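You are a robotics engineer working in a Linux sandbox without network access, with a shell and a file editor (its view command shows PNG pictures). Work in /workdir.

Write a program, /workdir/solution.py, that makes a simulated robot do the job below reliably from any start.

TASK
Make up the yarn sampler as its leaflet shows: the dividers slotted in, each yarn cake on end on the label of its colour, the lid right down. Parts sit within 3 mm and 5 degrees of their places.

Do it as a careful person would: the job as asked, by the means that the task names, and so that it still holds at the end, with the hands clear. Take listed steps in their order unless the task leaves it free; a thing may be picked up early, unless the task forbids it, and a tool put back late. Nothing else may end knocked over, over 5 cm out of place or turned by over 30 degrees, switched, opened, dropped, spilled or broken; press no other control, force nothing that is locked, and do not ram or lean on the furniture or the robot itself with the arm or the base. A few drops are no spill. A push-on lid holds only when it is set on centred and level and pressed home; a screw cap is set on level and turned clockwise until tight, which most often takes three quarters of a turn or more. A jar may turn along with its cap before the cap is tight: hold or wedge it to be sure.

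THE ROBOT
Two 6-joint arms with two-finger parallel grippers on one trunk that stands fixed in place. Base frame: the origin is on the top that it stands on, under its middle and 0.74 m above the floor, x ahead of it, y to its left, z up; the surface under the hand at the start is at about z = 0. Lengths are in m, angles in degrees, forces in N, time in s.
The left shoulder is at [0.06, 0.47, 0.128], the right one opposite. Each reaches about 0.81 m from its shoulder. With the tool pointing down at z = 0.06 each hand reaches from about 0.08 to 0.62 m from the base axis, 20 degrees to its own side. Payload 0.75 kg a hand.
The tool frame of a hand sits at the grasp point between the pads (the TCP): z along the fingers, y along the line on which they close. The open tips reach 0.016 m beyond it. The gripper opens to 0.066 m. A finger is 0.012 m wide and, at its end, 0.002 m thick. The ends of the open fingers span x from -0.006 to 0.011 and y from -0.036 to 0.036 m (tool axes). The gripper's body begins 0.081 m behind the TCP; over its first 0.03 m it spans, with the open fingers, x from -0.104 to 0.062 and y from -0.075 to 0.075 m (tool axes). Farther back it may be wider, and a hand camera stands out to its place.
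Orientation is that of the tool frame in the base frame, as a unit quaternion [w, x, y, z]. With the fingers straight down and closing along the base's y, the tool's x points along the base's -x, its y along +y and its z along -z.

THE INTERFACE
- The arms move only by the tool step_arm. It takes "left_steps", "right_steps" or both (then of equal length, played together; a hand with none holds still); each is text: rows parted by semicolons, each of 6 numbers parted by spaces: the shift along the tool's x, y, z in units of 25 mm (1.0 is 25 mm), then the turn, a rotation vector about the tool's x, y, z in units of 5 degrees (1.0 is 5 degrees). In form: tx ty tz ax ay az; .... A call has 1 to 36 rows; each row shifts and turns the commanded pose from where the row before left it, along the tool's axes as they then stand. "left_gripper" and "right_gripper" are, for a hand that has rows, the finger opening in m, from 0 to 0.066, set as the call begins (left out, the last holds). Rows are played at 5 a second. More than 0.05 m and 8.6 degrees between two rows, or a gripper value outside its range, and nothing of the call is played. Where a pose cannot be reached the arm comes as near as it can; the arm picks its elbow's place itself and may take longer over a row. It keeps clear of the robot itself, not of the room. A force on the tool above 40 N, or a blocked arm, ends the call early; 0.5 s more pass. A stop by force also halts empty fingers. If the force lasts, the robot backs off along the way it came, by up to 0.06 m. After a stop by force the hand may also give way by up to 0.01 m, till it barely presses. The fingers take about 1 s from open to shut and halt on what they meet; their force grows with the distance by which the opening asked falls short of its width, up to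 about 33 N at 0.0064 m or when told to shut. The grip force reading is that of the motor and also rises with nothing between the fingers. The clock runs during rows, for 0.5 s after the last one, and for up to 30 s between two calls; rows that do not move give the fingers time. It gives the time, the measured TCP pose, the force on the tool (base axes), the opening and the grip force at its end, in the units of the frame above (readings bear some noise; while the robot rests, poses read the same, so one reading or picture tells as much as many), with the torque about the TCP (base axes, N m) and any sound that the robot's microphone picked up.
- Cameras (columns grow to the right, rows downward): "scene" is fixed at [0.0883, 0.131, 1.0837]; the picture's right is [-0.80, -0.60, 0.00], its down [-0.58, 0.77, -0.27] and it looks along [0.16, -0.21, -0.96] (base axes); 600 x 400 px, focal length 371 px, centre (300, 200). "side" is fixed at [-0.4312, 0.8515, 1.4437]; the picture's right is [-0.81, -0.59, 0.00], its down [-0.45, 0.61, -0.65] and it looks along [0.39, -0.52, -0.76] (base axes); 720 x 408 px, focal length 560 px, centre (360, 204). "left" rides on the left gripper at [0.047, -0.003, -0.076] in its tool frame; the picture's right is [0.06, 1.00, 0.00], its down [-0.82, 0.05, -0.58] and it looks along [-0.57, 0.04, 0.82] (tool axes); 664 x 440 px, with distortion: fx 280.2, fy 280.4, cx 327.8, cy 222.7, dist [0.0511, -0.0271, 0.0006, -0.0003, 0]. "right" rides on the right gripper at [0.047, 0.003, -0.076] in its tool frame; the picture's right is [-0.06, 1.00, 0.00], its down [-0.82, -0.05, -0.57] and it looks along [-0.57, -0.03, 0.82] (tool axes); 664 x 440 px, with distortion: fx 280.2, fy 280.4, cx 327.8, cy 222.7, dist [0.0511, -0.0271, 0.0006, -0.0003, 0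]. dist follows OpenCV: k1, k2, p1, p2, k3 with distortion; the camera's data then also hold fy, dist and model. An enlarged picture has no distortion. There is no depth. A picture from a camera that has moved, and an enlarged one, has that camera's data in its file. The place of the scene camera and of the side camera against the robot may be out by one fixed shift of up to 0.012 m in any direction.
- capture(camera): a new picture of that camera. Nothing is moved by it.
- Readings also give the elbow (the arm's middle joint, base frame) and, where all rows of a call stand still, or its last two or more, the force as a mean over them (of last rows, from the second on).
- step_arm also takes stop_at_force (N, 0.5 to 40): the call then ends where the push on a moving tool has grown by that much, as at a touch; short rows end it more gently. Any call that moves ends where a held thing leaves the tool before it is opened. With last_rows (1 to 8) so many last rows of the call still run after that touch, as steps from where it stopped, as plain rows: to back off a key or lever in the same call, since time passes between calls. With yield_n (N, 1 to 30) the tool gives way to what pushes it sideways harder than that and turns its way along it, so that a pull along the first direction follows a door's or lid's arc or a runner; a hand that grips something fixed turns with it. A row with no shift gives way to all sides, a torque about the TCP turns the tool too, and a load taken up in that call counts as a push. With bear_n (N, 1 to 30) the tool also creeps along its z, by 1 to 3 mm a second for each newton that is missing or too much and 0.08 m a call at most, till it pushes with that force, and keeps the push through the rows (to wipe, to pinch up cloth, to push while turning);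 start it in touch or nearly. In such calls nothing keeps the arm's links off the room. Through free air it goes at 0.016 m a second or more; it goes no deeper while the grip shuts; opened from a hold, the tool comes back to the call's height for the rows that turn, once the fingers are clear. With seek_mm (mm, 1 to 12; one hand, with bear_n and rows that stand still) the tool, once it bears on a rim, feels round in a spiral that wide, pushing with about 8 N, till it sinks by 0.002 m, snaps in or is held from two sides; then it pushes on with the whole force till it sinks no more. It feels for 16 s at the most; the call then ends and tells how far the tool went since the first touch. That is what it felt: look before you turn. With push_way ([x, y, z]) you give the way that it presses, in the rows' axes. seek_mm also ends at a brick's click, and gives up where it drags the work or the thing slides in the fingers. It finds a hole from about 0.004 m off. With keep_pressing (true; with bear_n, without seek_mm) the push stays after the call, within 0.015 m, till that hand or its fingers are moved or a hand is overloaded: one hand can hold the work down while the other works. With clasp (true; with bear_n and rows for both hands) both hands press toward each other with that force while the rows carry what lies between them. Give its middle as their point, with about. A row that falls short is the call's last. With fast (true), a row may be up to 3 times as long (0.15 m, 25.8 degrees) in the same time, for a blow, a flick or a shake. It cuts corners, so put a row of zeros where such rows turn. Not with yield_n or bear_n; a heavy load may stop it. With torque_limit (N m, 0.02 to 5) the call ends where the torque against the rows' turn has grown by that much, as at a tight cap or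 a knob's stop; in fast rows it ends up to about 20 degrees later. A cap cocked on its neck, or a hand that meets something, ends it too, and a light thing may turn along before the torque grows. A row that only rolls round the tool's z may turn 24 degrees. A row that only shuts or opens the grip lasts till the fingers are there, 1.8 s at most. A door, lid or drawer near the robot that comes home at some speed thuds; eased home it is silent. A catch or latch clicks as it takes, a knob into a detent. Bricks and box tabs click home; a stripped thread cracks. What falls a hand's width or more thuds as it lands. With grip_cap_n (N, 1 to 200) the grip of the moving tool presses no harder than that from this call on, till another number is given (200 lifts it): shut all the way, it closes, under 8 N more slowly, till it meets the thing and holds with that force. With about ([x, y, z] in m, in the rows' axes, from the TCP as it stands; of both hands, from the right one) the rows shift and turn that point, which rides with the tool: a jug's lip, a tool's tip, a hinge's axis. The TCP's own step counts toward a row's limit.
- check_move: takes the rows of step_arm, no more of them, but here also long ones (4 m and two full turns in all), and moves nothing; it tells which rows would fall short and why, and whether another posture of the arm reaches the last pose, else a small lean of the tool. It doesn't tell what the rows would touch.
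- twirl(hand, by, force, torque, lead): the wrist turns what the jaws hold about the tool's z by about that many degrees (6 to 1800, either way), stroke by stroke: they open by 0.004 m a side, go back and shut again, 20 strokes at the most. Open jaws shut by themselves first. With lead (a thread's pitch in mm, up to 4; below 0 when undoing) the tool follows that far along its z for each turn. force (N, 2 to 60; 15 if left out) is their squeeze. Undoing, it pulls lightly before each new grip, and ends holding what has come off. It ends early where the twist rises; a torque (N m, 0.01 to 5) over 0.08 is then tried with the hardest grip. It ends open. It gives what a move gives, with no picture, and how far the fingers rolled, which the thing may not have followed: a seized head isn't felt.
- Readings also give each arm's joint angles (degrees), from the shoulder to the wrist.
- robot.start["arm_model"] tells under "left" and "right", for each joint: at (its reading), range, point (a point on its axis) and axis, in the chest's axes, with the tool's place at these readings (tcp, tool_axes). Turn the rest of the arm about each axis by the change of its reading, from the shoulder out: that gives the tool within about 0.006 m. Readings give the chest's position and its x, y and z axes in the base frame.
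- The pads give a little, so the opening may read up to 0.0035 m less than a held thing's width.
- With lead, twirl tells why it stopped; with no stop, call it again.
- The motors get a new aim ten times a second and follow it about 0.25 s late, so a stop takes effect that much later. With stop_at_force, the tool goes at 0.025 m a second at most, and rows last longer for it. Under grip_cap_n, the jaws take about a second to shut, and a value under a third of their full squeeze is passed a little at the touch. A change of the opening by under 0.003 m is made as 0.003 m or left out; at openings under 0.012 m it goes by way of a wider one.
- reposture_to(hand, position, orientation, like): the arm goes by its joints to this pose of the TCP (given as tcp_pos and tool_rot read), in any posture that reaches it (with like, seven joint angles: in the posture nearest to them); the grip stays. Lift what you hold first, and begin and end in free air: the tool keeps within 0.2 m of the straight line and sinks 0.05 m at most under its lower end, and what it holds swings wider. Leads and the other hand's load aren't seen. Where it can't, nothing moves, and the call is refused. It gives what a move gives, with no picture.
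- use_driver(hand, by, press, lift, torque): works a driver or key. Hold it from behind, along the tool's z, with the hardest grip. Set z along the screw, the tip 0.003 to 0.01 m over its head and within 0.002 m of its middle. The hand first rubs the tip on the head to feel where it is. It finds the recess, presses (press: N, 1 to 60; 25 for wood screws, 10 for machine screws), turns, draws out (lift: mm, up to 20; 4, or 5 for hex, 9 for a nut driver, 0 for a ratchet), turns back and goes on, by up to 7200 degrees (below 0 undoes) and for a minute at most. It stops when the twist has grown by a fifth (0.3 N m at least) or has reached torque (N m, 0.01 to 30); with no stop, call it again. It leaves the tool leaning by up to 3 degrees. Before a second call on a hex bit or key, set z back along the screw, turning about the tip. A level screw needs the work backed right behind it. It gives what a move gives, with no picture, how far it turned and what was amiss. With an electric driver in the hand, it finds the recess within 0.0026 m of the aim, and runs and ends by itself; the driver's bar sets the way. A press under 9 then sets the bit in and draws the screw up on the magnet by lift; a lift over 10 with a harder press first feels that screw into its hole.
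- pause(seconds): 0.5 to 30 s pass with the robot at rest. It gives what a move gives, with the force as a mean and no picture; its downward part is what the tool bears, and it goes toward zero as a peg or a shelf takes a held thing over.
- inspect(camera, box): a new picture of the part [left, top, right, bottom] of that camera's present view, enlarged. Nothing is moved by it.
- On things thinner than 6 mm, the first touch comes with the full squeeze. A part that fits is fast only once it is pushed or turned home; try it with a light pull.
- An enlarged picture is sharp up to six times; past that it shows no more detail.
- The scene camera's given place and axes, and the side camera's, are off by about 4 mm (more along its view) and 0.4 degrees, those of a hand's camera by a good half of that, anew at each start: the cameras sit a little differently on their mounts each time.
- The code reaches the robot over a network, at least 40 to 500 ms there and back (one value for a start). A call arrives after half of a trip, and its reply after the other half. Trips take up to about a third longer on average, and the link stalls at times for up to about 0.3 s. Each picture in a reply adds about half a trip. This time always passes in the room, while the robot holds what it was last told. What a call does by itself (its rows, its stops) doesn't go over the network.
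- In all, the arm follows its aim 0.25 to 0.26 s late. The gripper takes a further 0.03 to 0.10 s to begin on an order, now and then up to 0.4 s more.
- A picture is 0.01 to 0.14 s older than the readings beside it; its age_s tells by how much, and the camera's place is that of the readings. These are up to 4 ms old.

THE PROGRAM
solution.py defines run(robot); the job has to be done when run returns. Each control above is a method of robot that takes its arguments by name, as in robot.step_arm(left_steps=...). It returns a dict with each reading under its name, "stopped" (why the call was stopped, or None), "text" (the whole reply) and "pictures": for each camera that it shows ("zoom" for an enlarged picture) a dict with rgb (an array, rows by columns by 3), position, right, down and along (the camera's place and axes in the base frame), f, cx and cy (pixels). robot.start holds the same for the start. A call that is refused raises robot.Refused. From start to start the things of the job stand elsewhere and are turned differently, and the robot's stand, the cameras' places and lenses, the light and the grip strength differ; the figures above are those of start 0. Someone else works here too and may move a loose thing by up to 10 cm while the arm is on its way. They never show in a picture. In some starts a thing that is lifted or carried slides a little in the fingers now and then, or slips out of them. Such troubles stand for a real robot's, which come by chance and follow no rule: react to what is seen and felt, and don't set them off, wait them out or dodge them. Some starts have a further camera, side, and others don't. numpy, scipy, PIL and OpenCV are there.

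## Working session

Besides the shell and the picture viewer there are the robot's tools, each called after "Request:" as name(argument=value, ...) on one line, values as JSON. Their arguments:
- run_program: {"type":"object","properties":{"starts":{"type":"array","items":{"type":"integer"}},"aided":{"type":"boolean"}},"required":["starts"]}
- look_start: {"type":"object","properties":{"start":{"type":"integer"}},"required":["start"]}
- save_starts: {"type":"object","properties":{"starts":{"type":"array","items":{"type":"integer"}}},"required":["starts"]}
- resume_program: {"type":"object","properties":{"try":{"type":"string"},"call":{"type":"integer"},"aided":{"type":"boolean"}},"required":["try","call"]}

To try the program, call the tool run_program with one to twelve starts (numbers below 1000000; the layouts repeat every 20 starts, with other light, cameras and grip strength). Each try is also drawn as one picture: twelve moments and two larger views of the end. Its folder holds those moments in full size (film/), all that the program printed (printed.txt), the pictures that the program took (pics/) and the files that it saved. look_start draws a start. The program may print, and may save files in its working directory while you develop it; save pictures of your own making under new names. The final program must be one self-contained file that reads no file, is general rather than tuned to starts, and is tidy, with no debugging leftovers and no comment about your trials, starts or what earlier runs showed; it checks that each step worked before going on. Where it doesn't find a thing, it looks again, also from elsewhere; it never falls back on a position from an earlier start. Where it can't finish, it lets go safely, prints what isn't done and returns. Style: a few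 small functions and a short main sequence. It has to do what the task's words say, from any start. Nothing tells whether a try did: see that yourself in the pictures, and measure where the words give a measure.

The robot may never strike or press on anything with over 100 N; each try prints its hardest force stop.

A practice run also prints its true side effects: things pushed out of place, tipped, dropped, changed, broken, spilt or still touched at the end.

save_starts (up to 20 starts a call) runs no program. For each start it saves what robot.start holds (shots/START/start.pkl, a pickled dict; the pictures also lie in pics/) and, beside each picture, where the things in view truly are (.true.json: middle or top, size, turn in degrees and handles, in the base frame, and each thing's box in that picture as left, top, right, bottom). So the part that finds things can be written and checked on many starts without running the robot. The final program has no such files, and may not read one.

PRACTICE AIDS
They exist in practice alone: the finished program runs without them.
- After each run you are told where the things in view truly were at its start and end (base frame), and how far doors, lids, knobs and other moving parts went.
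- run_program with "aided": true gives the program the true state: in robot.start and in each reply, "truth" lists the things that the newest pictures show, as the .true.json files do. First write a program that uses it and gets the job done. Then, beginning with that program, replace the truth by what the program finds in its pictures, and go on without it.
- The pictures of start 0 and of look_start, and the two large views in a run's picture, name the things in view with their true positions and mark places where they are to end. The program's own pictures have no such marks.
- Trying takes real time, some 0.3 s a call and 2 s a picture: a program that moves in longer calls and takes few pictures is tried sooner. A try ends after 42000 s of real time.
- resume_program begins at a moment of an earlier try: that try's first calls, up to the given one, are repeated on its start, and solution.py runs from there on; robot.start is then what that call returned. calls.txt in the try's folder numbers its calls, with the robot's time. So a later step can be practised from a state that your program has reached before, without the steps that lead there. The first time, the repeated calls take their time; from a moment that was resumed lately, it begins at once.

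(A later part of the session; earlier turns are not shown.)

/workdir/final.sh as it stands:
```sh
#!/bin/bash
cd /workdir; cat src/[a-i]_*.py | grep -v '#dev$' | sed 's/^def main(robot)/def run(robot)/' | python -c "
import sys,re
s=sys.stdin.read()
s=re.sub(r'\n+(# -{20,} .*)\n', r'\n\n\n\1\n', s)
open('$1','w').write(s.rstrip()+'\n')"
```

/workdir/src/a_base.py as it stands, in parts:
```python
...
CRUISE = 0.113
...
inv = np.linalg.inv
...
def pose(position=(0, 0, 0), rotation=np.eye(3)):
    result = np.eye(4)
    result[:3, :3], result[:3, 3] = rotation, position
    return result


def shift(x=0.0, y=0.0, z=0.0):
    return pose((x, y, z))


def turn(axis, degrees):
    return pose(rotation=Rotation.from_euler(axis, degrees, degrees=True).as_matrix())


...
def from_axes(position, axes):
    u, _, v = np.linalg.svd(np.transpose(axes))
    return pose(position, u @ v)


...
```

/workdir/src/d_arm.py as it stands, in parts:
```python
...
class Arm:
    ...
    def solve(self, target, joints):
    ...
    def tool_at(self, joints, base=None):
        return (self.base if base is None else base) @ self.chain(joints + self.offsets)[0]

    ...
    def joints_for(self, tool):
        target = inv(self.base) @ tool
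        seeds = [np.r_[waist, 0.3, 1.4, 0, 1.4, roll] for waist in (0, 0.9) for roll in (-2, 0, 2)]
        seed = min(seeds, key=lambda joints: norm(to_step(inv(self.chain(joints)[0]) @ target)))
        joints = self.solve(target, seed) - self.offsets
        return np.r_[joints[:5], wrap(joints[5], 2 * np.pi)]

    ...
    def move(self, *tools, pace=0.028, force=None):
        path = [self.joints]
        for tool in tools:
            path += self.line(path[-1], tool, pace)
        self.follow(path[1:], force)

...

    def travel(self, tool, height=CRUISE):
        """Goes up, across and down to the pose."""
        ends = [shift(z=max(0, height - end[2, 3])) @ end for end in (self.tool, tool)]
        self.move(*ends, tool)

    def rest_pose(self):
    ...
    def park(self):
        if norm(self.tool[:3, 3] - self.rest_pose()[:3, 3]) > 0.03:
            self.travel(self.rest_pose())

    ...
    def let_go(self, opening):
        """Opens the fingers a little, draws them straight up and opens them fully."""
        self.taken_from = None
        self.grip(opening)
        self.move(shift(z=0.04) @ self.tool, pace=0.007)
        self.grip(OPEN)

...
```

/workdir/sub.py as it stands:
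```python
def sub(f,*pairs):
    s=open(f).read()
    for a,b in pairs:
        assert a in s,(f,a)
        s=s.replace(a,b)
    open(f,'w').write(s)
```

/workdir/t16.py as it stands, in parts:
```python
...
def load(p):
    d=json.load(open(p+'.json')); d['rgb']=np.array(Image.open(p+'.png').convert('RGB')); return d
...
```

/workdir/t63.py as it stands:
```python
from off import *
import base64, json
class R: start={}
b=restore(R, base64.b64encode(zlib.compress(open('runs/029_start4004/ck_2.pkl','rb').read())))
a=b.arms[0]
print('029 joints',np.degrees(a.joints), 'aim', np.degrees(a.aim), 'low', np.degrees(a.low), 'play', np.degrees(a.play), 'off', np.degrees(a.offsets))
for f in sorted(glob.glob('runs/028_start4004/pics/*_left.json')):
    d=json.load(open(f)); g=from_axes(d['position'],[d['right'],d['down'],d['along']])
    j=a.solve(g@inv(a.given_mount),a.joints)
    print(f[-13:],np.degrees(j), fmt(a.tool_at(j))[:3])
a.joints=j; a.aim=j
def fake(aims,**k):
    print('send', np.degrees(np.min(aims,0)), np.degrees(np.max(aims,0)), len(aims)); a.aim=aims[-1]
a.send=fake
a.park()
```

```bash
cd /workdir && cat src/g_cake.py src/h_lid.py | grep -v '#dev$'
```

```text
# ---------------------------------------------------------------- cakes

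CAKE_GRASP = np.array([0, 0, 0.033])
CAKE_GRIP = 14
# The hand's heading that puts the fingers in a cell's corners, and an opening that fits there.
CORNER_YAW = 42
CELL_OPENING = 0.055


def cake_shape():
    half = np.array([0.96 * CAKE_RADIUS, 0.4 * CAKE_RADIUS, CAKE_HEIGHT / 2])
    return Shape(solids=[(turn("z", yaw) @ shift(z=half[2]), half) for yaw in range(0, 180, 45)])


def seat_of(yarn):
    return np.r_[cell_of(yarn)[:2], CAKE_SEAT]


def standing_cakes(views, wanted=None):
    """The foot of each cake that stands on end, by its yarn; None if the wanted one is not among them."""
    cakes = {}
    for yarn, foot in find_cakes(views, (0, 0), AREA).items():
        closely = find_cakes(views, foot, (0.008, 0.008), ground_under(foot))
        if yarn in closely:
            cakes[yarn] = closely[yarn]
    return cakes if wanted in (None, *cakes) else None


def room_for_fingers(foot, yaw, obstacles):
    """How far the open fingers stay from the obstacles, as far as it matters."""
    fingers = carry(shift(*foot) @ turn("z", yaw), [(0, 0.038, 0), (0, -0.038, 0)])
    return min([0.015] + [norm((finger - point)[:2]) - radius for finger in fingers for point, radius in obstacles])


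def plan_cake(bench, foot, cell, obstacles):
    """The arm and the lean for a cake, and the hand's heading where it stands and at its cell."""
    for arm in bench.nearest(foot):
        corner, out, plans = -arm.sign * CORNER_YAW, arm.outward(foot), []
        for yaw in [corner] if covers(np.eye(4), foot) else out + np.arange(-90, 91, 10):
            lean = least_lean(arm, [(foot + CAKE_GRASP, yaw), (cell + CAKE_GRASP, corner)])
            if lean:
                plans.append((lean + abs(yaw - out) / 10 - 2000 * room_for_fingers(foot, yaw, obstacles), lean, yaw))
        if plans:
            return arm, *min(plans)[1:], corner
    raise Setback("a cake is out of reach")


def see_cake(bench, arm, yarn, foot, slide=0.0):
    """Where the hand's camera sees the foot of a cake that is near the given one, or up to a slide below it."""
    view = arm.picture()
    if covers(np.eye(4), foot):
        arm.locate(view, bench.box, cake_shape().at(shift(*foot)).solids)
    levels = [find_cakes([view], foot, (0.015, 0.015), foot[2] - drop) for drop in np.arange(0, slide + 0.001, 0.002)]
    seen = min((cakes[yarn] for cakes in levels if yarn in cakes), default=None,
               key=lambda seen: norm((seen - foot) * (1, 1, 0.2)))
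    if seen is None:
        raise Setback("the %s cake is not where it should be" % yarn)
    return seen


def fetch_cake(bench, arm, yarn, foot, hold):
    """Grips a cake. Returns its foot in the tool's frame."""
    arm.travel(shift(*foot) @ shift(z=0.045) @ hold)
    foot = see_cake(bench, arm, yarn, foot)
    arm.grip(CELL_OPENING if covers(np.eye(4), foot) else OPEN)
    arm.settle(shift(*foot) @ hold, 0.0015)
    arm.seize("the %s cake" % yarn, 0.038, 0.054, CAKE_GRIP)
    return carry(inv(arm.tool), see_cake(bench, arm, yarn, foot))


def lower_cake(bench, arm, yarn, held, hold):
    """Sets a held cake down in the middle of its cell."""
    seat = seat_of(yarn)

    def tool_for(height):
        return shift(*seat) @ shift(z=height) @ pose(rotation=hold[:3, :3]) @ shift(*-held)

    if norm(carry(arm.tool, held) - seat) > 0.012:
        arm.travel(tool_for(CAKE_HEIGHT + 0.016))
        held = carry(inv(arm.tool), see_cake(bench, arm, yarn, carry(arm.tool, held), slide=0.018))
        arm.settle(tool_for(DIVIDER_HEIGHT + 0.005), 0.0012)
    for _ in range(3):
        arm.settle(tool_for(0.002), 0.0007)
        foot = see_cake(bench, arm, yarn, carry(arm.tool, held))
        # A large offset here is a cake that has tipped in the fingers; it rights itself when let go.
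        if not 0.001 < norm((foot - seat)[:2]) < 0.004:
            break
        held = carry(inv(arm.tool), foot)
    arm.let_go(CELL_OPENING)


def put_cake(bench, yarn):
    """Brings a cake to its cell, and takes it again as long as it stands off its label."""
    seat = seat_of(yarn)
    for tolerance in (0.0015, 0.0015, 0.0018, 0.002, 0.0022):
        cakes = bench.seek("the %s cake" % yarn, functools.partial(standing_cakes, wanted=yarn))
        foot = cakes.pop(yarn)
        if norm(foot - seat) < tolerance:
            bench.box += cake_shape().at(shift(*seat))
            return
        obstacles = [(other, CAKE_RADIUS) for other in cakes.values()]
        obstacles += [(point, 0.002) for point in rectangle(OUTSIDE, 0)[:, :3]]
        arm, lean, yaw, corner = plan_cake(bench, foot, seat, obstacles)
        held = fetch_cake(bench, arm, yarn, foot, grasp(CAKE_GRASP, yaw, lean))
        lower_cake(bench, arm, yarn, held, grasp(CAKE_GRASP, corner, lean))
    raise Setback("the %s cake stands off its label" % yarn)


def check_cakes(bench):
    """Sets right any cake that has been shifted since it was put in."""
    for tolerance in (0.002, 0.0022, 0.0024):
        cakes = standing_cakes(bench.survey())
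        astray = [yarn for yarn in YARNS if yarn not in cakes or norm(cakes[yarn] - seat_of(yarn)) > tolerance]
        if not astray:
            break
        for yarn in astray:
            put_cake(bench, yarn)


# ---------------------------------------------------------------- lid

KNOB_GRASP = np.array([0, 0, 0.0505])
LID_CRUISE = 0.085


def find_lid(views, least=0.82):
    """The lid's pose, where it lies loose or on the box and that share of its edges shows; else None."""
    loose = spread((0.004, 0.004, 0.001), (0.4, 0.4, 1.5))
    guesses = [(place @ turn("z", yaw), loose) for yaw in (0, 90)
               for place in search(views, lid_marks(), (0, 0), AREA, np.arange(-90, 90, 2))[:2]]
    guesses.append((shift(z=LEDGE + 0.003), spread(0.003, 2)))
    fits = [best_fit(views, lid_shape(), place, doubt) for place, doubt in guesses]
    fits = [(share, place) for place, _, share in fits
            if share > least and (place[2, 3] > LEDGE - 0.004 or not covers(np.eye(4), place[:3, 3]))]
    return max(fits, key=lambda entry: entry[0])[1] if fits else None


def plan_lid(bench, place):
    """The arm for the lid, the lid's pose taken the handier way round, and the tool's pose on it."""
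    plans = []
    for arm, flip, swing in itertools.product(bench.nearest(place[:3, 3]), (0, 180), (0, 20, -20)):
        start, yaw = place @ turn("z", flip), arm.outward((0, 0)) + swing
        twist = abs(wrap(heading(start[:3, 0]) + yaw - arm.outward(place[:3, 3])))
        spots = [(carry(start, KNOB_GRASP), heading(start[:3, 0]) + yaw), (KNOB_GRASP + (0, 0, LID_CRUISE), yaw)]
        lean = twist < 110 and least_lean(arm, spots)
        if lean:
            cost = lean + twist / 10 + 100 * (arm.sign * place[1, 3] < 0)
            plans.append((cost, arm, start, grasp(KNOB_GRASP, yaw, lean)))
    if not plans:
        raise Setback("the lid is out of reach")
    return min(plans, key=lambda plan: plan[0])[1:]


def fetch_lid(bench, place):
    """Takes the lid by its knob. Returns the arm and the lid's pose in its tool's frame."""
    arm, place, hold = plan_lid(bench, place)
    arm.travel(shift(z=0.05) @ place @ hold)
    view = arm.picture()
    seen, _, share = best_fit([view], lid_shape(), place, spread((0.003, 0.003, 0.001), (0.4, 0.4, 1)))
    if share < 0.8:
        raise Setback("the lid is no longer where it was")
    arm.settle(seen @ hold, 0.001)
    arm.seize("the lid's knob", 0.018, 0.027)
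    return arm, inv(arm.tool) @ seen


def see_lid(bench, arm, expected):
    """Measures the lid at the box with both hands' cameras and the scene camera."""
    shape, helper, tool = lid_shape(), bench.other(arm), arm.tool
    views, solids = [hand.picture() for hand in (arm, helper)], shape.at(expected).solids
    helper.locate(views[1], bench.box, solids)
    expected = arm.tool @ inv(tool) @ expected
    views[1] = helper.picture(views[1].frame_round(carry(expected @ np.diag([1.1, 1.1, 1, 1]), shape.edges[:, :3])))
    views.append(bench.overhead((0, 0), (0.125, 0.125)))
    for scale, least in ((1, 0.6), (2.5, 0.6), (0.7, 0.5)):
        place, _, share = best_fit(views, shape, expected, spread(0.002 * scale, 1.2 * scale), bench.box.solids)
        if share > least:
            return place
    raise Setback("the lid is not where it should be")


def corner_offsets(place, height):
    """How far the lid's lower corners are from being square over the box at that height."""
    return carry(place, corners(OUTSIDE, 0)) - corners(OUTSIDE, height)


def aim_lid(bench, arm, held, heights):
    """Brings the lid square over the lip by way of these heights. Returns its pose in the tool's frame."""
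    for height in heights:
        arm.settle(shift(z=height) @ inv(held), 0.0007)
        place = see_lid(bench, arm, arm.tool @ held)
        held = inv(arm.tool) @ place
        if np.abs(corner_offsets(place, heights[-1]) * (1, 1, 0.5)).max() < 0.0012:
            break
    return held


def press_lid(bench, arm, held, pushes):
    """Pushes the lid toward its seat with each force in turn. Returns its pose in the tool's frame."""
    for push in pushes:
        arm.move(shift(z=LEDGE) @ inv(held), pace=0.002, force=(0, 0, -push))
        place = see_lid(bench, arm, arm.tool @ held)
        held = inv(arm.tool) @ place
    return held


def put_lid(bench):
    """Sets the lid on while the other hand looks on, presses it home and checks that it is right down."""
    place = bench.seek("the lid", find_lid)
    arm, held = fetch_lid(bench, place)
    helper = bench.other(arm)
    arm.move(shift(z=LID_CRUISE - place[2, 3]) @ arm.tool, pace=0.012)
    helper.travel(helper.peering((-0.12, helper.sign * 0.26, 0.18)))
    helper.locate(helper.picture(), bench.box)
    arm.move(shift(z=LID_CRUISE) @ inv(held), pace=0.018)
    held = aim_lid(bench, arm, held, [0.065])
    for _ in range(4):
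        held = press_lid(bench, arm, aim_lid(bench, arm, held, [LIP + 0.005] * 4), (2, 8))
        if np.ptp(corner_offsets(arm.tool @ held, LEDGE)[:, 2]) < 0.005:
            break
        # One side hangs on the lip: lift the lid and aim again.
        arm.move(arm.tool, force=NO_FORCE)
        arm.move(shift(z=0.016) @ arm.tool, pace=0.003)
    held = press_lid(bench, arm, held, [20])
    place = arm.tool @ held
    arm.move(arm.tool, force=NO_FORCE)
    arm.let_go(OPEN)
    offsets = corner_offsets(see_lid(bench, arm, place), LEDGE)
    if offsets[:, 2].max() > 0.0015 or np.abs(offsets[:, :2]).max() > 0.0025:
        raise Setback("the lid is not right down")
```

```bash
cd /workdir && python - <<'E'
from sub import sub
sub('src/d_arm.py',
('''    def travel(self, tool, height=CRUISE):
        """Goes up, across and down to the pose."""
        ends = [shift(z=max(0, height - end[2, 3])) @ end for end in (self.tool, tool)]
        self.move(*ends, tool)
''','''    def raised(self, tool, rise):
        """The pose that much higher, leaning further where the arm would otherwise have to stretch."""
        choices = [shift(z=rise) @ tool @ turn("y", -lean) for lean in range(0, 29, 4)]
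        return next((choice for choice in choices if self.joints_for(choice)[2] > np.radians(32)), choices[0])

    def travel(self, tool):
        """Goes up, across and down to the pose."""
        self.move(*(self.raised(end, max(0, CRUISE - end[2, 3])) for end in (self.tool, tool)), tool)
'''),
('''        """Opens the fingers a little, draws them straight up and opens them fully."""''','''        """Opens the fingers a little, draws them up and opens them fully."""'''),
('''        self.move(shift(z=0.04) @ self.tool, pace=0.007)''','''        self.move(self.raised(self.tool, 0.04), pace=0.007)'''))
E
grep -n "travel(" src/[a-i]_*.py | grep -n "height\|, 0\.[0-9]*)$"
cat >> t63.py <<'E'
print('--- from ever more upright grips at the seat')
d=json.load(open('runs/028_start4004/pics/135_left.json')); g=from_axes(d['position'],[d['right'],d['down'],d['along']])
j0=a.solve(g@inv(a.given_mount),j); T0=a.tool_at(j0)
def fake(aims,**k):
    LOW.append(np.degrees(np.min(aims,0))[2]); a.aim=aims[-1]; a.joints=aims[-1]+a.low
a.send=fake; a.learn_play=lambda m:None
for extra in (0,3,6,9,11):
    LOW=[]; a.joints=a.aim=a.joints_for(T0@turn('y',extra)); e=np.degrees(a.joints[2])
    a.let_go(0.014); T=a.tool; a.park(); print(extra,'elbow at seat %.1f'%e,'least elbow',np.array(LOW), 'lean after let_go',np.degrees(np.arcsin(T[:3,2]@np.r_[0,-1,0])))
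E
python t63.py | tail -9
```

```text
135_left.json [ 63.1   50.84  43.53   1.11  86.7  -30.  ] [-27.69  -1.92  40.83]
142_left.json [ 63.06  51.47  38.31   1.1   92.86 -29.46] [-28.76   1.01  61.82]
send [  0.39 -11.16  34.96  -1.81  82.49 -29.78] [62.92 50.16 98.04  3.11 98.13 -0.46] 35
--- from ever more upright grips at the seat
0 elbow at seat 43.5 least elbow [43.53 35.29 35.29 35.29] lean after let_go 6.935970809022142
3 elbow at seat 36.7 least elbow [36.71 36.71 38.88 38.88] lean after let_go 9.309619190921529
6 elbow at seat 27.4 least elbow [27.39 27.39 42.02 36.15] lean after let_go 10.304322375208326
9 elbow at seat 22.1 least elbow [22.11 22.11 39.77 39.77] lean after let_go 7.316579258837404
11 elbow at seat 10.9 least elbow [ 10.92 -12.   -12.   -46.18 -75.44 -69.57 -69.57] lean after let_go 4.045784164527086
```

```bash
cd /workdir && ./final.sh solution.py && python -c "import ast;ast.parse(open('solution.py').read())" && diff final_028.py solution.py; awk 'length>120' solution.py | wc -l; grep -n "open(\|pickle\|note(\|#dev\|truth" solution.py
```

```text
647c647,652
<     def travel(self, tool, height=CRUISE):
---
>     def raised(self, tool, rise):
>         """The pose that much higher, leaning further where the arm would otherwise have to stretch."""
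>         choices = [shift(z=rise) @ tool @ turn("y", -lean) for lean in range(0, 29, 4)]
>         return next((choice for choice in choices if self.joints_for(choice)[2] > np.radians(32)), choices[0])
> 
>     def travel(self, tool):
649,650c654
<         ends = [shift(z=max(0, height - end[2, 3])) @ end for end in (self.tool, tool)]
<         self.move(*ends, tool)
---
>         self.move(*(self.raised(end, max(0, CRUISE - end[2, 3])) for end in (self.tool, tool)), tool)
681c685
<         """Opens the fingers a little, draws them straight up and opens them fully."""
---
>         """Opens the fingers a little, draws them up and opens them fully."""
684c688
<         self.move(shift(z=0.04) @ self.tool, pace=0.007)
---
>         self.move(self.raised(self.tool, 0.04), pace=0.007)
0
```

Request:
run_program(starts=[5004,5016,5037,5058,5079,5100,5121,5142,5163,5187,5209,5233])

```text
start 5004: the program ran to its end; ended at 975 s after 633 calls; force stops 0; side effects: none; picture: runs/030_start5004/film.png
truly, at the start (base frame, m): pale divider middle [0.198, 0.068, 0.027], turned -90.0 degrees; dark divider middle [0.475, 0.068, 0.027], turned -90.0 degrees; pale divider middle [0.198, -0.156, 0.027], turned -90.0 degrees; dark divider middle [0.475, -0.156, 0.027], turned -90.0 degrees; sample cake middle [0.333, -0.383, 0.033], turned -90.0 degrees; sample cake middle [0.415, -0.219, 0.033], turned -50.0 degrees; sample cake middle [0.251, -0.301, 0.033], turned -10.0 degrees; sample cake middle [0.415, -0.383, 0.033], turned 30.0 degrees; sample cake middle [0.251, -0.219, 0.033], turned 70.0 degrees; sample cake middle [0.333, -0.219, 0.033], turned 110.0 degrees; sample cake middle [0.415, -0.301, 0.033], turned 150.0 degrees; sample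 cake middle [0.251, -0.383, 0.033], turned -170.0 degrees; sample cake middle [0.334, -0.317, 0.033], turned 177.0 degrees; sampler lid middle [0.335, 0.221, 0.041], turned -90.0 degrees; sampler box middle [0.335, -0.044, 0.028], turned -90.0 degrees; sampler board middle [0.34, -0.044, 0.011], turned -90.0 degrees
truly, at the end (base frame, m): pale divider middle [0.364, -0.045, 0.032], turned -90.0 degrees; dark divider middle [0.334, -0.013, 0.032], turned 0.0 degrees; pale divider middle [0.304, -0.045, 0.032], turned -90.0 degrees; dark divider middle [0.334, -0.077, 0.032], turned -180.0 degrees; sample cake middle [0.393, 0.019, 0.038], turned -85.0 degrees; sample cake middle [0.395, -0.045, 0.038], turned -43.0 degrees; sample cake middle [0.394, -0.109, 0.038], turned -11.0 degrees; sample cake middle [0.334, 0.019, 0.038], turned 57.0 degrees; sample cake middle [0.333, -0.045, 0.038], turned 59.0 degrees; sample cake middle [0.333, -0.109, 0.038], turned 109.0 degrees; sample cake middle [0.274, 0.019, 0.038], turned 166.0 degrees; sample cake middle [0.274, -0.044, 0.038], turned -152.0 degrees; sample cake middle [0.274, -0.109, 0.038], turned -171.0 degrees; sampler lid middle [0.334, -0.044, 0.063], turned -90.0 degrees
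The sampler is made up.

start 5016: the program ran to its end; ended at 1278 s after 704 calls; force stops 0; side effects: none; picture: runs/030_start5016/film.png
truly, at the start (base frame, m): pale divider middle [0.198, 0.068, 0.027], turned -90.0 degrees; dark divider middle [0.475, 0.068, 0.027], turned -90.0 degrees; pale divider middle [0.198, -0.156, 0.027], turned -90.0 degrees; dark divider middle [0.475, -0.156, 0.027], turned -90.0 degrees; sample cake middle [0.333, -0.383, 0.033], turned -90.0 degrees; sample cake middle [0.421, -0.196, 0.033], turned -71.0 degrees; sample cake middle [0.251, -0.301, 0.033], turned -10.0 degrees; sample cake middle [0.415, -0.383, 0.033], turned 30.0 degrees; sample cake middle [0.244, -0.212, 0.033], turned 93.0 degrees; sample cake middle [0.333, -0.219, 0.033], turned 110.0 degrees; sample cake middle [0.442, -0.293, 0.033], turned -145.0 degrees; sample cake middle [0.251, -0.383, 0.033], turned -170.0 degrees; sample cake middle [0.333, -0.301, 0.033], turned -130.0 degrees; sampler lid middle [0.345, 0.249, 0.041], turned -85.0 degrees; sampler box middle [0.335, -0.044, 0.028], turned -90.0 degrees; sampler board middle [0.34, -0.044, 0.011], turned -90.0 degrees
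truly, at the end (base frame, m): pale divider middle [0.364, -0.045, 0.032], turned -90.0 degrees; dark divider middle [0.334, -0.013, 0.032], turned 0.0 degrees; pale divider middle [0.304, -0.045, 0.032], turned -90.0 degrees; dark divider middle [0.334, -0.077, 0.032], turned -180.0 degrees; sample cake middle [0.394, 0.02, 0.038], turned -66.0 degrees; sample cake middle [0.395, -0.045, 0.038], turned -64.0 degrees; sample cake middle [0.395, -0.108, 0.038], turned -11.0 degrees; sample cake middle [0.334, 0.02, 0.038], turned 57.0 degrees; sample cake middle [0.334, -0.046, 0.038], turned 79.0 degrees; sample cake middle [0.334, -0.109, 0.038], turned 110.0 degrees; sample cake middle [0.273, 0.02, 0.038], turned -127.0 degrees; sample cake middle [0.274, -0.045, 0.038], turned -150.0 degrees; sample cake middle [0.274, -0.109, 0.038], turned -120.0 degrees; sampler lid middle [0.334, -0.045, 0.063], turned -90.0 degrees; finishing basket middle [0.625, 0.725, 0.04], turned -90.0 degrees
The sampler is made up.

start 5037: the program ran to its end; ended at 1192 s after 624 calls; force stops 0; side effects: none; picture: runs/030_start5037/film.png
truly, at the start (base frame, m): pale divider middle [0.198, 0.068, 0.027], turned -90.0 degrees; dark divider middle [0.475, 0.068, 0.027], turned -90.0 degrees; pale divider middle [0.198, -0.156, 0.027], turned -90.0 degrees; dark divider middle [0.475, -0.156, 0.027], turned -90.0 degrees; sample cake middle [0.333, -0.383, 0.033], turned -90.0 degrees; sample cake middle [0.415, -0.219, 0.033], turned -50.0 degrees; sample cake middle [0.251, -0.301, 0.033], turned -10.0 degrees; sample cake middle [0.415, -0.383, 0.033], turned 30.0 degrees; sample cake middle [0.251, -0.219, 0.033], turned 70.0 degrees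; sample cake middle [0.333, -0.219, 0.033], turned 110.0 degrees; sample cake middle [0.415, -0.301, 0.033], turned 150.0 degrees; sample cake middle [0.251, -0.383, 0.033], turned -170.0 degrees; sample cake middle [0.333, -0.301, 0.033], turned -130.0 degrees; sampler lid middle [0.335, 0.221, 0.041], turned -90.0 degrees; sampler box middle [0.335, -0.044, 0.028], turned -90.0 degrees; sampler board middle [0.34, -0.044, 0.011], turned -90.0 degrees
truly, at the end (base frame, m): pale divider middle [0.364, -0.044, 0.032], turned -90.0 degrees; dark divider middle [0.334, -0.011, 0.032], turned 0.0 degrees; pale divider middle [0.304, -0.043, 0.032], turned -90.0 degrees; dark divider middle [0.334, -0.075, 0.032], turned 180.0 degrees; sample cake middle [0.394, 0.021, 0.038], turned -66.0 degrees; sample cake middle [0.395, -0.043, 0.038], turned -43.0 degrees; sample cake middle [0.393, -0.108, 0.038], turned -11.0 degrees; sample cake middle [0.334, 0.02, 0.038], turned 54.0 degrees; sample cake middle [0.334, -0.043, 0.038], turned 59.0 degrees; sample cake middle [0.334, -0.108, 0.038], turned 110.0 degrees; sample cake middle [0.274, 0.02, 0.038], turned 166.0 degrees; sample cake middle [0.274, -0.043, 0.038], turned -152.0 degrees; sample cake middle [0.274, -0.108, 0.038], turned -120.0 degrees; sampler lid middle [0.333, -0.043, 0.063], turned -90.0 degrees; yellow baby jumper middle [0.622, 0.741, 0.029], its own corners (two of the hem, then the upper outer ends) [[0.581, 0.812, 0.006], [0.688, 0.63, 0.009], [0.673, 0.77, 0.008], [0.665, 0.769, 0.005]], the middle of its top edge [0.659, 0.798, 0.019], 21% lying open; finishing basket middle [0.625, 0.725, 0.04], turned -90.0 degrees
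The sampler is made up.

start 5058: the program ran to its end; ended at 1305 s after 893 calls; force stops 0; side effects: none; picture: runs/030_start5058/film.png
truly, at the start (base frame, m): pale divider middle [0.198, 0.068, 0.027], turned -90.0 degrees; dark divider middle [0.475, 0.068, 0.027], turned -90.0 degrees; pale divider middle [0.198, -0.156, 0.027], turned -90.0 degrees; dark divider middle [0.475, -0.156, 0.027], turned -90.0 degrees; sample cake middle [0.333, -0.383, 0.033], turned -90.0 degrees; sample cake middle [0.415, -0.219, 0.033], turned -50.0 degrees; sample cake middle [0.251, -0.301, 0.033], turned -10.0 degrees; sample cake middle [0.415, -0.383, 0.033], turned 30.0 degrees; sample cake middle [0.251, -0.219, 0.033], turned 70.0 degrees; sample cake middle [0.333, -0.219, 0.033], turned 110.0 degrees; sample cake middle [0.415, -0.301, 0.033], turned 150.0 degrees; sample cake middle [0.251, -0.383, 0.033], turned -170.0 degrees; sample cake middle [0.333, -0.301, 0.033], turned -130.0 degrees; sampler lid middle [0.335, 0.221, 0.041], turned -90.0 degrees; sampler box middle [0.335, -0.044, 0.028], turned -90.0 degrees; sampler board middle [0.34, -0.044, 0.011], turned -90.0 degrees
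truly, at the end (base frame, m): pale divider middle [0.305, -0.044, 0.032], turned -90.0 degrees; dark divider middle [0.335, -0.012, 0.032], turned 0.0 degrees; pale divider middle [0.365, -0.044, 0.032], turned -90.0 degrees; dark divider middle [0.334, -0.075, 0.032], turned 180.0 degrees; sample cake middle [0.394, 0.02, 0.038], turned -68.0 degrees; sample cake middle [0.395, -0.044, 0.038], turned -43.0 degrees; sample cake middle [0.394, -0.108, 0.038], turned -13.0 degrees; sample cake middle [0.334, 0.02, 0.038], turned 57.0 degrees; sample cake middle [0.335, -0.043, 0.038], turned 58.0 degrees; sample cake middle [0.333, -0.108, 0.038], turned 108.0 degrees; sample cake middle [0.274, 0.021, 0.038], turned 165.0 degrees; sample cake middle [0.274, -0.042, 0.038], turned -151.0 degrees; sample cake middle [0.274, -0.108, 0.038], turned -124.0 degrees; sampler lid middle [0.334, -0.044, 0.063], turned -90.0 degrees; yellow baby jumper middle [0.622, 0.741, 0.029], its own corners (two of the hem, then the upper outer ends) [[0.58, 0.812, 0.006], [0.688, 0.631, 0.009], [0.673, 0.771, 0.008], [0.665, 0.769, 0.005]], the middle of its top edge [0.659, 0.798, 0.019], 21% lying open; finishing basket middle [0.625, 0.725, 0.04], turned -90.0 degrees
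The sampler is made up.

start 5079: the program ran to its end; ended at 1238 s after 673 calls; force stops 0; side effects: none; picture: runs/030_start5079/film.png
truly, at the start (base frame, m): pale divider middle [0.198, 0.068, 0.027], turned -90.0 degrees; dark divider middle [0.475, 0.068, 0.027], turned -90.0 degrees; pale divider middle [0.198, -0.156, 0.027], turned -90.0 degrees; dark divider middle [0.475, -0.156, 0.027], turned -90.0 degrees; sample cake middle [0.333, -0.383, 0.033], turned -90.0 degrees; sample cake middle [0.415, -0.219, 0.033], turned -50.0 degrees; sample cake middle [0.251, -0.301, 0.033], turned -10.0 degrees; sample cake middle [0.415, -0.383, 0.033], turned 30.0 degrees; sample cake middle [0.251, -0.219, 0.033], turned 70.0 degrees; sample cake middle [0.333, -0.219, 0.033], turned 110.0 degrees; sample cake middle [0.415, -0.301, 0.033], turned 150.0 degrees; sample cake middle [0.251, -0.383, 0.033], turned -170.0 degrees; sample cake middle [0.333, -0.301, 0.033], turned -130.0 degrees; sampler lid middle [0.335, 0.221, 0.041], turned -90.0 degrees; yellow baby jumper middle [0.622, 0.741, 0.029], its own corners (two of the hem, then the upper outer ends) [[0.581, 0.812, 0.006], [0.688, 0.63, 0.009], [0.673, 0.77, 0.008], [0.665, 0.769, 0.005]], the middle of its top edge [0.659, 0.798, 0.019], 21% lying open; finishing basket middle [0.625, 0.725, 0.04], turned -90.0 degrees
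truly, at the end (base frame, m): pale divider middle [0.304, -0.045, 0.032], turned -90.0 degrees; dark divider middle [0.334, -0.013, 0.032], turned 0.0 degrees; pale divider middle [0.364, -0.045, 0.032], turned -90.0 degrees; dark divider middle [0.334, -0.077, 0.032], turned -180.0 degrees; sample cake middle [0.395, 0.02, 0.038], turned -62.0 degrees; sample cake middle [0.394, -0.045, 0.038], turned -42.0 degrees; sample cake middle [0.395, -0.108, 0.038], turned -9.0 degrees; sample cake middle [0.334, 0.019, 0.038], turned 58.0 degrees; sample cake middle [0.334, -0.045, 0.038], turned 60.0 degrees; sample cake middle [0.335, -0.109, 0.038], turned 110.0 degrees; sample cake middle [0.274, 0.018, 0.038], turned 168.0 degrees; sample cake middle [0.275, -0.044, 0.038], turned -151.0 degrees; sample cake middle [0.275, -0.11, 0.038], turned -119.0 degrees; sampler lid middle [0.333, -0.044, 0.063], turned -90.0 degrees; yellow baby jumper middle [0.622, 0.741, 0.029], its own corners (two of the hem, then the upper outer ends) [[0.581, 0.812, 0.006], [0.688, 0.63, 0.009], [0.673, 0.77, 0.008], [0.665, 0.769, 0.005]], the middle of its top edge [0.659, 0.798, 0.019], 21% lying open; finishing basket middle [0.625, 0.725, 0.04], turned -90.0 degrees
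The sampler is made up.

start 5100: the program ran to its end; ended at 1162 s after 739 calls; force stops 0; side effects: none; picture: runs/030_start5100/film.png
truly, at the start (base frame, m): pale divider middle [0.198, 0.068, 0.027], turned -90.0 degrees; dark divider middle [0.475, 0.068, 0.027], turned -90.0 degrees; pale divider middle [0.198, -0.156, 0.027], turned -90.0 degrees; dark divider middle [0.475, -0.156, 0.027], turned -90.0 degrees; sample cake middle [0.333, -0.383, 0.033], turned -90.0 degrees; sample cake middle [0.415, -0.219, 0.033], turned -50.0 degrees; sample cake middle [0.251, -0.301, 0.033], turned -10.0 degrees; sample cake middle [0.415, -0.383, 0.033], turned 30.0 degrees; sample cake middle [0.258, -0.202, 0.033], turned 85.0 degrees; sample cake middle [0.333, -0.219, 0.033], turned 110.0 degrees; sample cake middle [0.415, -0.301, 0.033], turned 150.0 degrees; sample cake middle [0.251, -0.383, 0.033], turned -170.0 degrees; sample cake middle [0.333, -0.301, 0.033], turned -130.0 degrees; sampler lid middle [0.332, 0.303, 0.041], turned -173.0 degrees; finishing basket middle [0.625, 0.725, 0.04], turned -90.0 degrees; yellow baby jumper middle [0.622, 0.741, 0.029], its own corners (two of the hem, then the upper outer ends) [[0.58, 0.812, 0.006], [0.688, 0.631, 0.009], [0.673, 0.771, 0.008], [0.665, 0.769, 0.005]], the middle of its top edge [0.659, 0.798, 0.019], 21% lying open
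truly, at the end (base frame, m): pale divider middle [0.364, -0.045, 0.032], turned -90.0 degrees; dark divider middle [0.334, -0.013, 0.032], turned 0.0 degrees; pale divider middle [0.304, -0.045, 0.032], turned -90.0 degrees; dark divider middle [0.334, -0.077, 0.032], turned -180.0 degrees; sample cake middle [0.393, 0.019, 0.038], turned -67.0 degrees; sample cake middle [0.395, -0.045, 0.038], turned -44.0 degrees; sample cake middle [0.394, -0.109, 0.038], turned -18.0 degrees; sample cake middle [0.333, 0.019, 0.038], turned 57.0 degrees; sample cake middle [0.334, -0.044, 0.038], turned 76.0 degrees; sample cake middle [0.334, -0.108, 0.038], turned 109.0 degrees; sample cake middle [0.274, 0.019, 0.038], turned 166.0 degrees; sample cake middle [0.274, -0.045, 0.038], turned -152.0 degrees; sample cake middle [0.274, -0.109, 0.038], turned -121.0 degrees; sampler lid middle [0.335, -0.045, 0.063], turned 90.0 degrees; yellow baby jumper middle [0.622, 0.741, 0.029], its own corners (two of the hem, then the upper outer ends) [[0.58, 0.812, 0.006], [0.688, 0.631, 0.009], [0.673, 0.771, 0.008], [0.665, 0.769, 0.005]], the middle of its top edge [0.659, 0.798, 0.019], 21% lying open; finishing basket middle [0.625, 0.725, 0.04], turned -90.0 degrees
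Setback: the yellow cake is not where it should be
The sampler is made up.

start 5121: the program ran to its end; ended at 1051 s after 591 calls; force stops 0; side effects: none; picture: runs/030_start5121/film.png
truly, at the start (base frame, m): pale divider middle [0.198, 0.068, 0.027], turned -90.0 degrees; dark divider middle [0.475, 0.068, 0.027], turned -90.0 degrees; pale divider middle [0.198, -0.156, 0.027], turned -90.0 degrees; dark divider middle [0.475, -0.156, 0.027], turned -90.0 degrees; sample cake middle [0.333, -0.383, 0.033], turned -90.0 degrees; sample cake middle [0.415, -0.219, 0.033], turned -50.0 degrees; sample cake middle [0.251, -0.301, 0.033], turned -10.0 degrees; sample cake middle [0.415, -0.383, 0.033], turned 30.0 degrees; sample cake middle [0.251, -0.219, 0.033], turned 70.0 degrees; sample cake middle [0.333, -0.219, 0.033], turned 110.0 degrees; sample cake middle [0.415, -0.301, 0.033], turned 150.0 degrees; sample cake middle [0.251, -0.383, 0.033], turned -170.0 degrees; sample cake middle [0.333, -0.301, 0.033], turned -130.0 degrees; sampler lid middle [0.335, 0.25, 0.041], turned -172.0 degrees; sampler box middle [0.335, -0.044, 0.028], turned -90.0 degrees; sampler board middle [0.34, -0.044, 0.011], turned -90.0 degrees
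truly, at the end (base frame, m): pale divider middle [0.304, -0.045, 0.032], turned -90.0 degrees; dark divider middle [0.334, -0.012, 0.032], turned 0.0 degrees; pale divider middle [0.364, -0.045, 0.032], turned -90.0 degrees; dark divider middle [0.334, -0.076, 0.032], turned -180.0 degrees; sample cake middle [0.394, 0.02, 0.038], turned -66.0 degrees; sample cake middle [0.394, -0.044, 0.038], turned -44.0 degrees; sample cake middle [0.394, -0.109, 0.038], turned -11.0 degrees; sample cake middle [0.334, 0.02, 0.038], turned 57.0 degrees; sample cake middle [0.333, -0.045, 0.038], turned 59.0 degrees; sample cake middle [0.334, -0.108, 0.038], turned 109.0 degrees; sample cake middle [0.275, 0.019, 0.038], turned 166.0 degrees; sample cake middle [0.274, -0.045, 0.038], turned -153.0 degrees; sample cake middle [0.274, -0.109, 0.038], turned -125.0 degrees; sampler lid middle [0.334, -0.044, 0.063], turned 90.0 degrees; yellow baby jumper middle [0.622, 0.741, 0.029], its own corners (two of the hem, then the upper outer ends) [[0.58, 0.812, 0.006], [0.688, 0.631, 0.009], [0.673, 0.771, 0.008], [0.665, 0.769, 0.005]], the middle of its top edge [0.659, 0.798, 0.019], 21% lying open; finishing basket middle [0.625, 0.725, 0.04], turned -90.0 degrees
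Setback: the teal cake is not where it should be
The sampler is made up.

start 5142: the program ran to its end; ended at 1144 s after 682 calls; force stops 0; side effects: none; picture: runs/030_start5142/film.png
truly, at the start (base frame, m): pale divider middle [0.198, 0.068, 0.027], turned -90.0 degrees; dark divider middle [0.475, 0.068, 0.027], turned -90.0 degrees; pale divider middle [0.198, -0.156, 0.027], turned -90.0 degrees; dark divider middle [0.475, -0.156, 0.027], turned -90.0 degrees; sample cake middle [0.333, -0.383, 0.033], turned -90.0 degrees; sample cake middle [0.415, -0.219, 0.033], turned -50.0 degrees; sample cake middle [0.251, -0.301, 0.033], turned -10.0 degrees; sample cake middle [0.415, -0.383, 0.033], turned 30.0 degrees; sample cake middle [0.251, -0.219, 0.033], turned 70.0 degrees; sample cake middle [0.333, -0.219, 0.033], turned 110.0 degrees; sample cake middle [0.425, -0.302, 0.033], turned -76.0 degrees; sample cake middle [0.251, -0.383, 0.033], turned -170.0 degrees; sample cake middle [0.333, -0.301, 0.033], turned -130.0 degrees; sampler lid middle [0.306, 0.305, 0.041], turned -156.0 degrees; finishing basket middle [0.625, 0.725, 0.04], turned -90.0 degrees; yellow baby jumper middle [0.622, 0.741, 0.029], its own corners (two of the hem, then the upper outer ends) [[0.581, 0.812, 0.006], [0.688, 0.63, 0.009], [0.673, 0.77, 0.008], [0.665, 0.769, 0.005]], the middle of its top edge [0.659, 0.798, 0.019], 21% lying open
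truly, at the end (base frame, m): pale divider middle [0.364, -0.045, 0.032], turned -90.0 degrees; dark divider middle [0.334, -0.013, 0.032], turned 0.0 degrees; pale divider middle [0.304, -0.045, 0.032], turned -90.0 degrees; dark divider middle [0.334, -0.077, 0.032], turned 180.0 degrees; sample cake middle [0.393, 0.019, 0.038], turned -66.0 degrees; sample cake middle [0.394, -0.044, 0.038], turned -43.0 degrees; sample cake middle [0.393, -0.108, 0.038], turned -11.0 degrees; sample cake middle [0.334, 0.019, 0.038], turned 57.0 degrees; sample cake middle [0.333, -0.045, 0.038], turned 58.0 degrees; sample cake middle [0.333, -0.109, 0.038], turned 109.0 degrees; sample cake middle [0.273, 0.019, 0.038], turned -59.0 degrees; sample cake middle [0.274, -0.045, 0.038], turned -153.0 degrees; sample cake middle [0.274, -0.109, 0.038], turned -121.0 degrees; sampler lid middle [0.334, -0.045, 0.063], turned 90.0 degrees; yellow baby jumper middle [0.622, 0.741, 0.029], its own corners (two of the hem, then the upper outer ends) [[0.581, 0.812, 0.006], [0.688, 0.63, 0.009], [0.673, 0.77, 0.008], [0.665, 0.769, 0.005]], the middle of its top edge [0.659, 0.798, 0.019], 21% lying open; finishing basket middle [0.625, 0.725, 0.04], turned -90.0 degrees
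The sampler is made up.

start 5163: the program ran to its end; ended at 1143 s after 659 calls; force stops 0; side effects: none; picture: runs/030_start5163/film.png
truly, at the start (base frame, m): pale divider middle [0.198, 0.068, 0.027], turned -90.0 degrees; dark divider middle [0.475, 0.068, 0.027], turned -90.0 degrees; pale divider middle [0.198, -0.156, 0.027], turned -90.0 degrees; dark divider middle [0.475, -0.156, 0.027], turned -90.0 degrees; sample cake middle [0.333, -0.383, 0.033], turned -90.0 degrees; sample cake middle [0.415, -0.219, 0.033], turned -50.0 degrees; sample cake middle [0.251, -0.301, 0.033], turned -10.0 degrees; sample cake middle [0.415, -0.383, 0.033], turned 30.0 degrees; sample cake middle [0.251, -0.219, 0.033], turned 70.0 degrees; sample cake middle [0.333, -0.219, 0.033], turned 110.0 degrees; sample cake middle [0.415, -0.301, 0.033], turned 150.0 degrees; sample cake middle [0.251, -0.383, 0.033], turned -170.0 degrees; sample cake middle [0.333, -0.301, 0.033], turned -130.0 degrees; sampler lid middle [0.281, 0.294, 0.041], turned -15.0 degrees; finishing basket middle [0.625, 0.725, 0.04], turned -90.0 degrees; yellow baby jumper middle [0.622, 0.741, 0.029], its own corners (two of the hem, then the upper outer ends) [[0.58, 0.812, 0.006], [0.688, 0.631, 0.009], [0.673, 0.771, 0.008], [0.665, 0.769, 0.005]], the middle of its top edge [0.659, 0.798, 0.019], 21% lying open
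truly, at the end (base frame, m): pale divider middle [0.364, -0.045, 0.032], turned -90.0 degrees; dark divider middle [0.334, -0.013, 0.032], turned 0.0 degrees; pale divider middle [0.304, -0.045, 0.032], turned -90.0 degrees; dark divider middle [0.334, -0.077, 0.032], turned -180.0 degrees; sample cake middle [0.394, 0.02, 0.038], turned -65.0 degrees; sample cake middle [0.395, -0.044, 0.038], turned -42.0 degrees; sample cake middle [0.395, -0.108, 0.038], turned -10.0 degrees; sample cake middle [0.333, 0.019, 0.038], turned 53.0 degrees; sample cake middle [0.335, -0.044, 0.038], turned 59.0 degrees; sample cake middle [0.334, -0.109, 0.038], turned 110.0 degrees; sample cake middle [0.274, 0.02, 0.038], turned 166.0 degrees; sample cake middle [0.273, -0.045, 0.038], turned -152.0 degrees; sample cake middle [0.274, -0.108, 0.038], turned -120.0 degrees; sampler lid middle [0.335, -0.045, 0.063], turned -90.0 degrees; yellow baby jumper middle [0.622, 0.741, 0.029], its own corners (two of the hem, then the upper outer ends) [[0.58, 0.812, 0.006], [0.688, 0.631, 0.009], [0.673, 0.771, 0.008], [0.665, 0.769, 0.005]], the middle of its top edge [0.659, 0.798, 0.019], 21% lying open; finishing basket middle [0.625, 0.725, 0.04], turned -90.0 degrees
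Setback: the green cake is not where it should be
The sampler is made up.

start 5187: the program ran to its end; ended at 1047 s after 688 calls; force stops 0; side effects: none; picture: runs/030_start5187/film.png
truly, at the start (base frame, m): pale divider middle [0.198, 0.068, 0.027], turned -90.0 degrees; dark divider middle [0.475, 0.068, 0.027], turned -90.0 degrees; pale divider middle [0.198, -0.156, 0.027], turned -90.0 degrees; dark divider middle [0.475, -0.156, 0.027], turned -90.0 degrees; sample cake middle [0.333, -0.383, 0.033], turned -90.0 degrees; sample cake middle [0.415, -0.219, 0.033], turned -50.0 degrees; sample cake middle [0.251, -0.301, 0.033], turned -10.0 degrees; sample cake middle [0.415, -0.383, 0.033], turned 30.0 degrees; sample cake middle [0.251, -0.219, 0.033], turned 70.0 degrees; sample cake middle [0.333, -0.219, 0.033], turned 110.0 degrees; sample cake middle [0.415, -0.301, 0.033], turned 150.0 degrees; sample cake middle [0.251, -0.383, 0.033], turned -170.0 degrees; sample cake middle [0.333, -0.301, 0.033], turned -130.0 degrees; sampler lid middle [0.351, 0.294, 0.041], turned 96.0 degrees; sampler box middle [0.335, -0.044, 0.028], turned -90.0 degrees; sampler board middle [0.34, -0.044, 0.011], turned -90.0 degrees
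truly, at the end (base frame, m): pale divider middle [0.364, -0.043, 0.032], turned -90.0 degrees; dark divider middle [0.334, -0.011, 0.032], turned 0.0 degrees; pale divider middle [0.304, -0.043, 0.032], turned -90.0 degrees; dark divider middle [0.334, -0.075, 0.032], turned 180.0 degrees; sample cake middle [0.393, 0.021, 0.038], turned -67.0 degrees; sample cake middle [0.394, -0.043, 0.038], turned -44.0 degrees; sample cake middle [0.394, -0.107, 0.038], turned -13.0 degrees; sample cake middle [0.334, 0.021, 0.038], turned 57.0 degrees; sample cake middle [0.334, -0.043, 0.038], turned 57.0 degrees; sample cake middle [0.335, -0.107, 0.038], turned 109.0 degrees; sample cake middle [0.274, 0.022, 0.038], turned 166.0 degrees; sample cake middle [0.274, -0.044, 0.038], turned -153.0 degrees; sample cake middle [0.274, -0.108, 0.038], turned -121.0 degrees; sampler lid middle [0.334, -0.044, 0.063], turned 90.0 degrees; yellow baby jumper middle [0.622, 0.741, 0.029], its own corners (two of the hem, then the upper outer ends) [[0.58, 0.812, 0.006], [0.688, 0.631, 0.009], [0.673, 0.771, 0.008], [0.665, 0.769, 0.005]], the middle of its top edge [0.659, 0.798, 0.019], 21% lying open; finishing basket middle [0.625, 0.725, 0.04], turned -90.0 degrees
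The sampler is made up.

start 5209: the program ran to its end; ended at 1032 s after 670 calls; force stops 0; side effects: none; picture: runs/030_start5209/film.png
truly, at the start (base frame, m): pale divider middle [0.198, 0.068, 0.027], turned -90.0 degrees; dark divider middle [0.475, 0.068, 0.027], turned -90.0 degrees; pale divider middle [0.198, -0.156, 0.027], turned -90.0 degrees; dark divider middle [0.475, -0.156, 0.027], turned -90.0 degrees; sample cake middle [0.333, -0.383, 0.033], turned -90.0 degrees; sample cake middle [0.42, -0.207, 0.033], turned 86.0 degrees; sample cake middle [0.251, -0.301, 0.033], turned -10.0 degrees; sample cake middle [0.415, -0.383, 0.033], turned 30.0 degrees; sample cake middle [0.24, -0.2, 0.033], turned -90.0 degrees; sample cake middle [0.333, -0.219, 0.033], turned 110.0 degrees; sample cake middle [0.415, -0.301, 0.033], turned 150.0 degrees; sample cake middle [0.251, -0.383, 0.033], turned -170.0 degrees; sample cake middle [0.333, -0.301, 0.033], turned -130.0 degrees; sampler lid middle [0.337, 0.253, 0.041], turned -83.0 degrees; sampler box middle [0.335, -0.044, 0.028], turned -90.0 degrees; sampler board middle [0.34, -0.044, 0.011], turned -90.0 degrees
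truly, at the end (base frame, m): pale divider middle [0.364, -0.044, 0.032], turned -90.0 degrees; dark divider middle [0.334, -0.012, 0.032], turned 0.0 degrees; pale divider middle [0.305, -0.044, 0.032], turned -90.0 degrees; dark divider middle [0.334, -0.076, 0.032], turned 180.0 degrees; sample cake middle [0.395, 0.021, 0.038], turned -65.0 degrees; sample cake middle [0.394, -0.044, 0.038], turned 93.0 degrees; sample cake middle [0.395, -0.107, 0.038], turned -10.0 degrees; sample cake middle [0.335, 0.02, 0.038], turned 57.0 degrees; sample cake middle [0.334, -0.043, 0.038], turned -104.0 degrees; sample cake middle [0.334, -0.107, 0.038], turned 109.0 degrees; sample cake middle [0.274, 0.02, 0.038], turned 157.0 degrees; sample cake middle [0.274, -0.044, 0.038], turned -152.0 degrees; sample cake middle [0.274, -0.108, 0.038], turned -119.0 degrees; sampler lid middle [0.335, -0.044, 0.063], turned -90.0 degrees; yellow baby jumper middle [0.622, 0.741, 0.029], its own corners (two of the hem, then the upper outer ends) [[0.58, 0.812, 0.006], [0.688, 0.631, 0.009], [0.673, 0.771, 0.008], [0.665, 0.769, 0.005]], the middle of its top edge [0.659, 0.798, 0.019], 21% lying open; finishing basket middle [0.625, 0.725, 0.04], turned -90.0 degrees
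Setback: the purple cake is not where it should be
The sampler is made up.

start 5233: the program ran to its end; ended at 1065 s after 599 calls; force stops 0; side effects: none; picture: runs/030_start5233/film.png
truly, at the start (base frame, m): pale divider middle [0.198, 0.068, 0.027], turned -90.0 degrees; dark divider middle [0.475, 0.068, 0.027], turned -90.0 degrees; pale divider middle [0.198, -0.156, 0.027], turned -90.0 degrees; dark divider middle [0.475, -0.156, 0.027], turned -90.0 degrees; sample cake middle [0.333, -0.383, 0.033], turned -90.0 degrees; sample cake middle [0.415, -0.219, 0.033], turned -50.0 degrees; sample cake middle [0.251, -0.301, 0.033], turned -10.0 degrees; sample cake middle [0.415, -0.383, 0.033], turned 30.0 degrees; sample cake middle [0.251, -0.219, 0.033], turned 70.0 degrees; sample cake middle [0.333, -0.219, 0.033], turned 110.0 degrees; sample cake middle [0.415, -0.301, 0.033], turned 150.0 degrees; sample cake middle [0.231, -0.376, 0.033], turned 6.0 degrees; sample cake middle [0.333, -0.301, 0.033], turned -130.0 degrees; sampler lid middle [0.335, 0.221, 0.041], turned -90.0 degrees; sampler box middle [0.335, -0.044, 0.028], turned -90.0 degrees; sampler board middle [0.34, -0.044, 0.011], turned -90.0 degrees
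truly, at the end (base frame, m): pale divider middle [0.364, -0.045, 0.032], turned -90.0 degrees; dark divider middle [0.334, -0.012, 0.032], turned 0.0 degrees; pale divider middle [0.304, -0.045, 0.032], turned -90.0 degrees; dark divider middle [0.334, -0.076, 0.032], turned -180.0 degrees; sample cake middle [0.394, 0.02, 0.038], turned -65.0 degrees; sample cake middle [0.393, -0.044, 0.038], turned -42.0 degrees; sample cake middle [0.393, -0.108, 0.038], turned -9.0 degrees; sample cake middle [0.335, 0.019, 0.038], turned 58.0 degrees; sample cake middle [0.333, -0.044, 0.038], turned 60.0 degrees; sample cake middle [0.334, -0.108, 0.038], turned 110.0 degrees; sample cake middle [0.274, 0.02, 0.038], turned 166.0 degrees; sample cake middle [0.274, -0.045, 0.038], turned 19.0 degrees; sample cake middle [0.275, -0.109, 0.038], turned -120.0 degrees; sampler lid middle [0.334, -0.044, 0.063], turned -90.0 degrees; finishing basket middle [0.625, 0.725, 0.04], turned -90.0 degrees
The sampler is made up.
```

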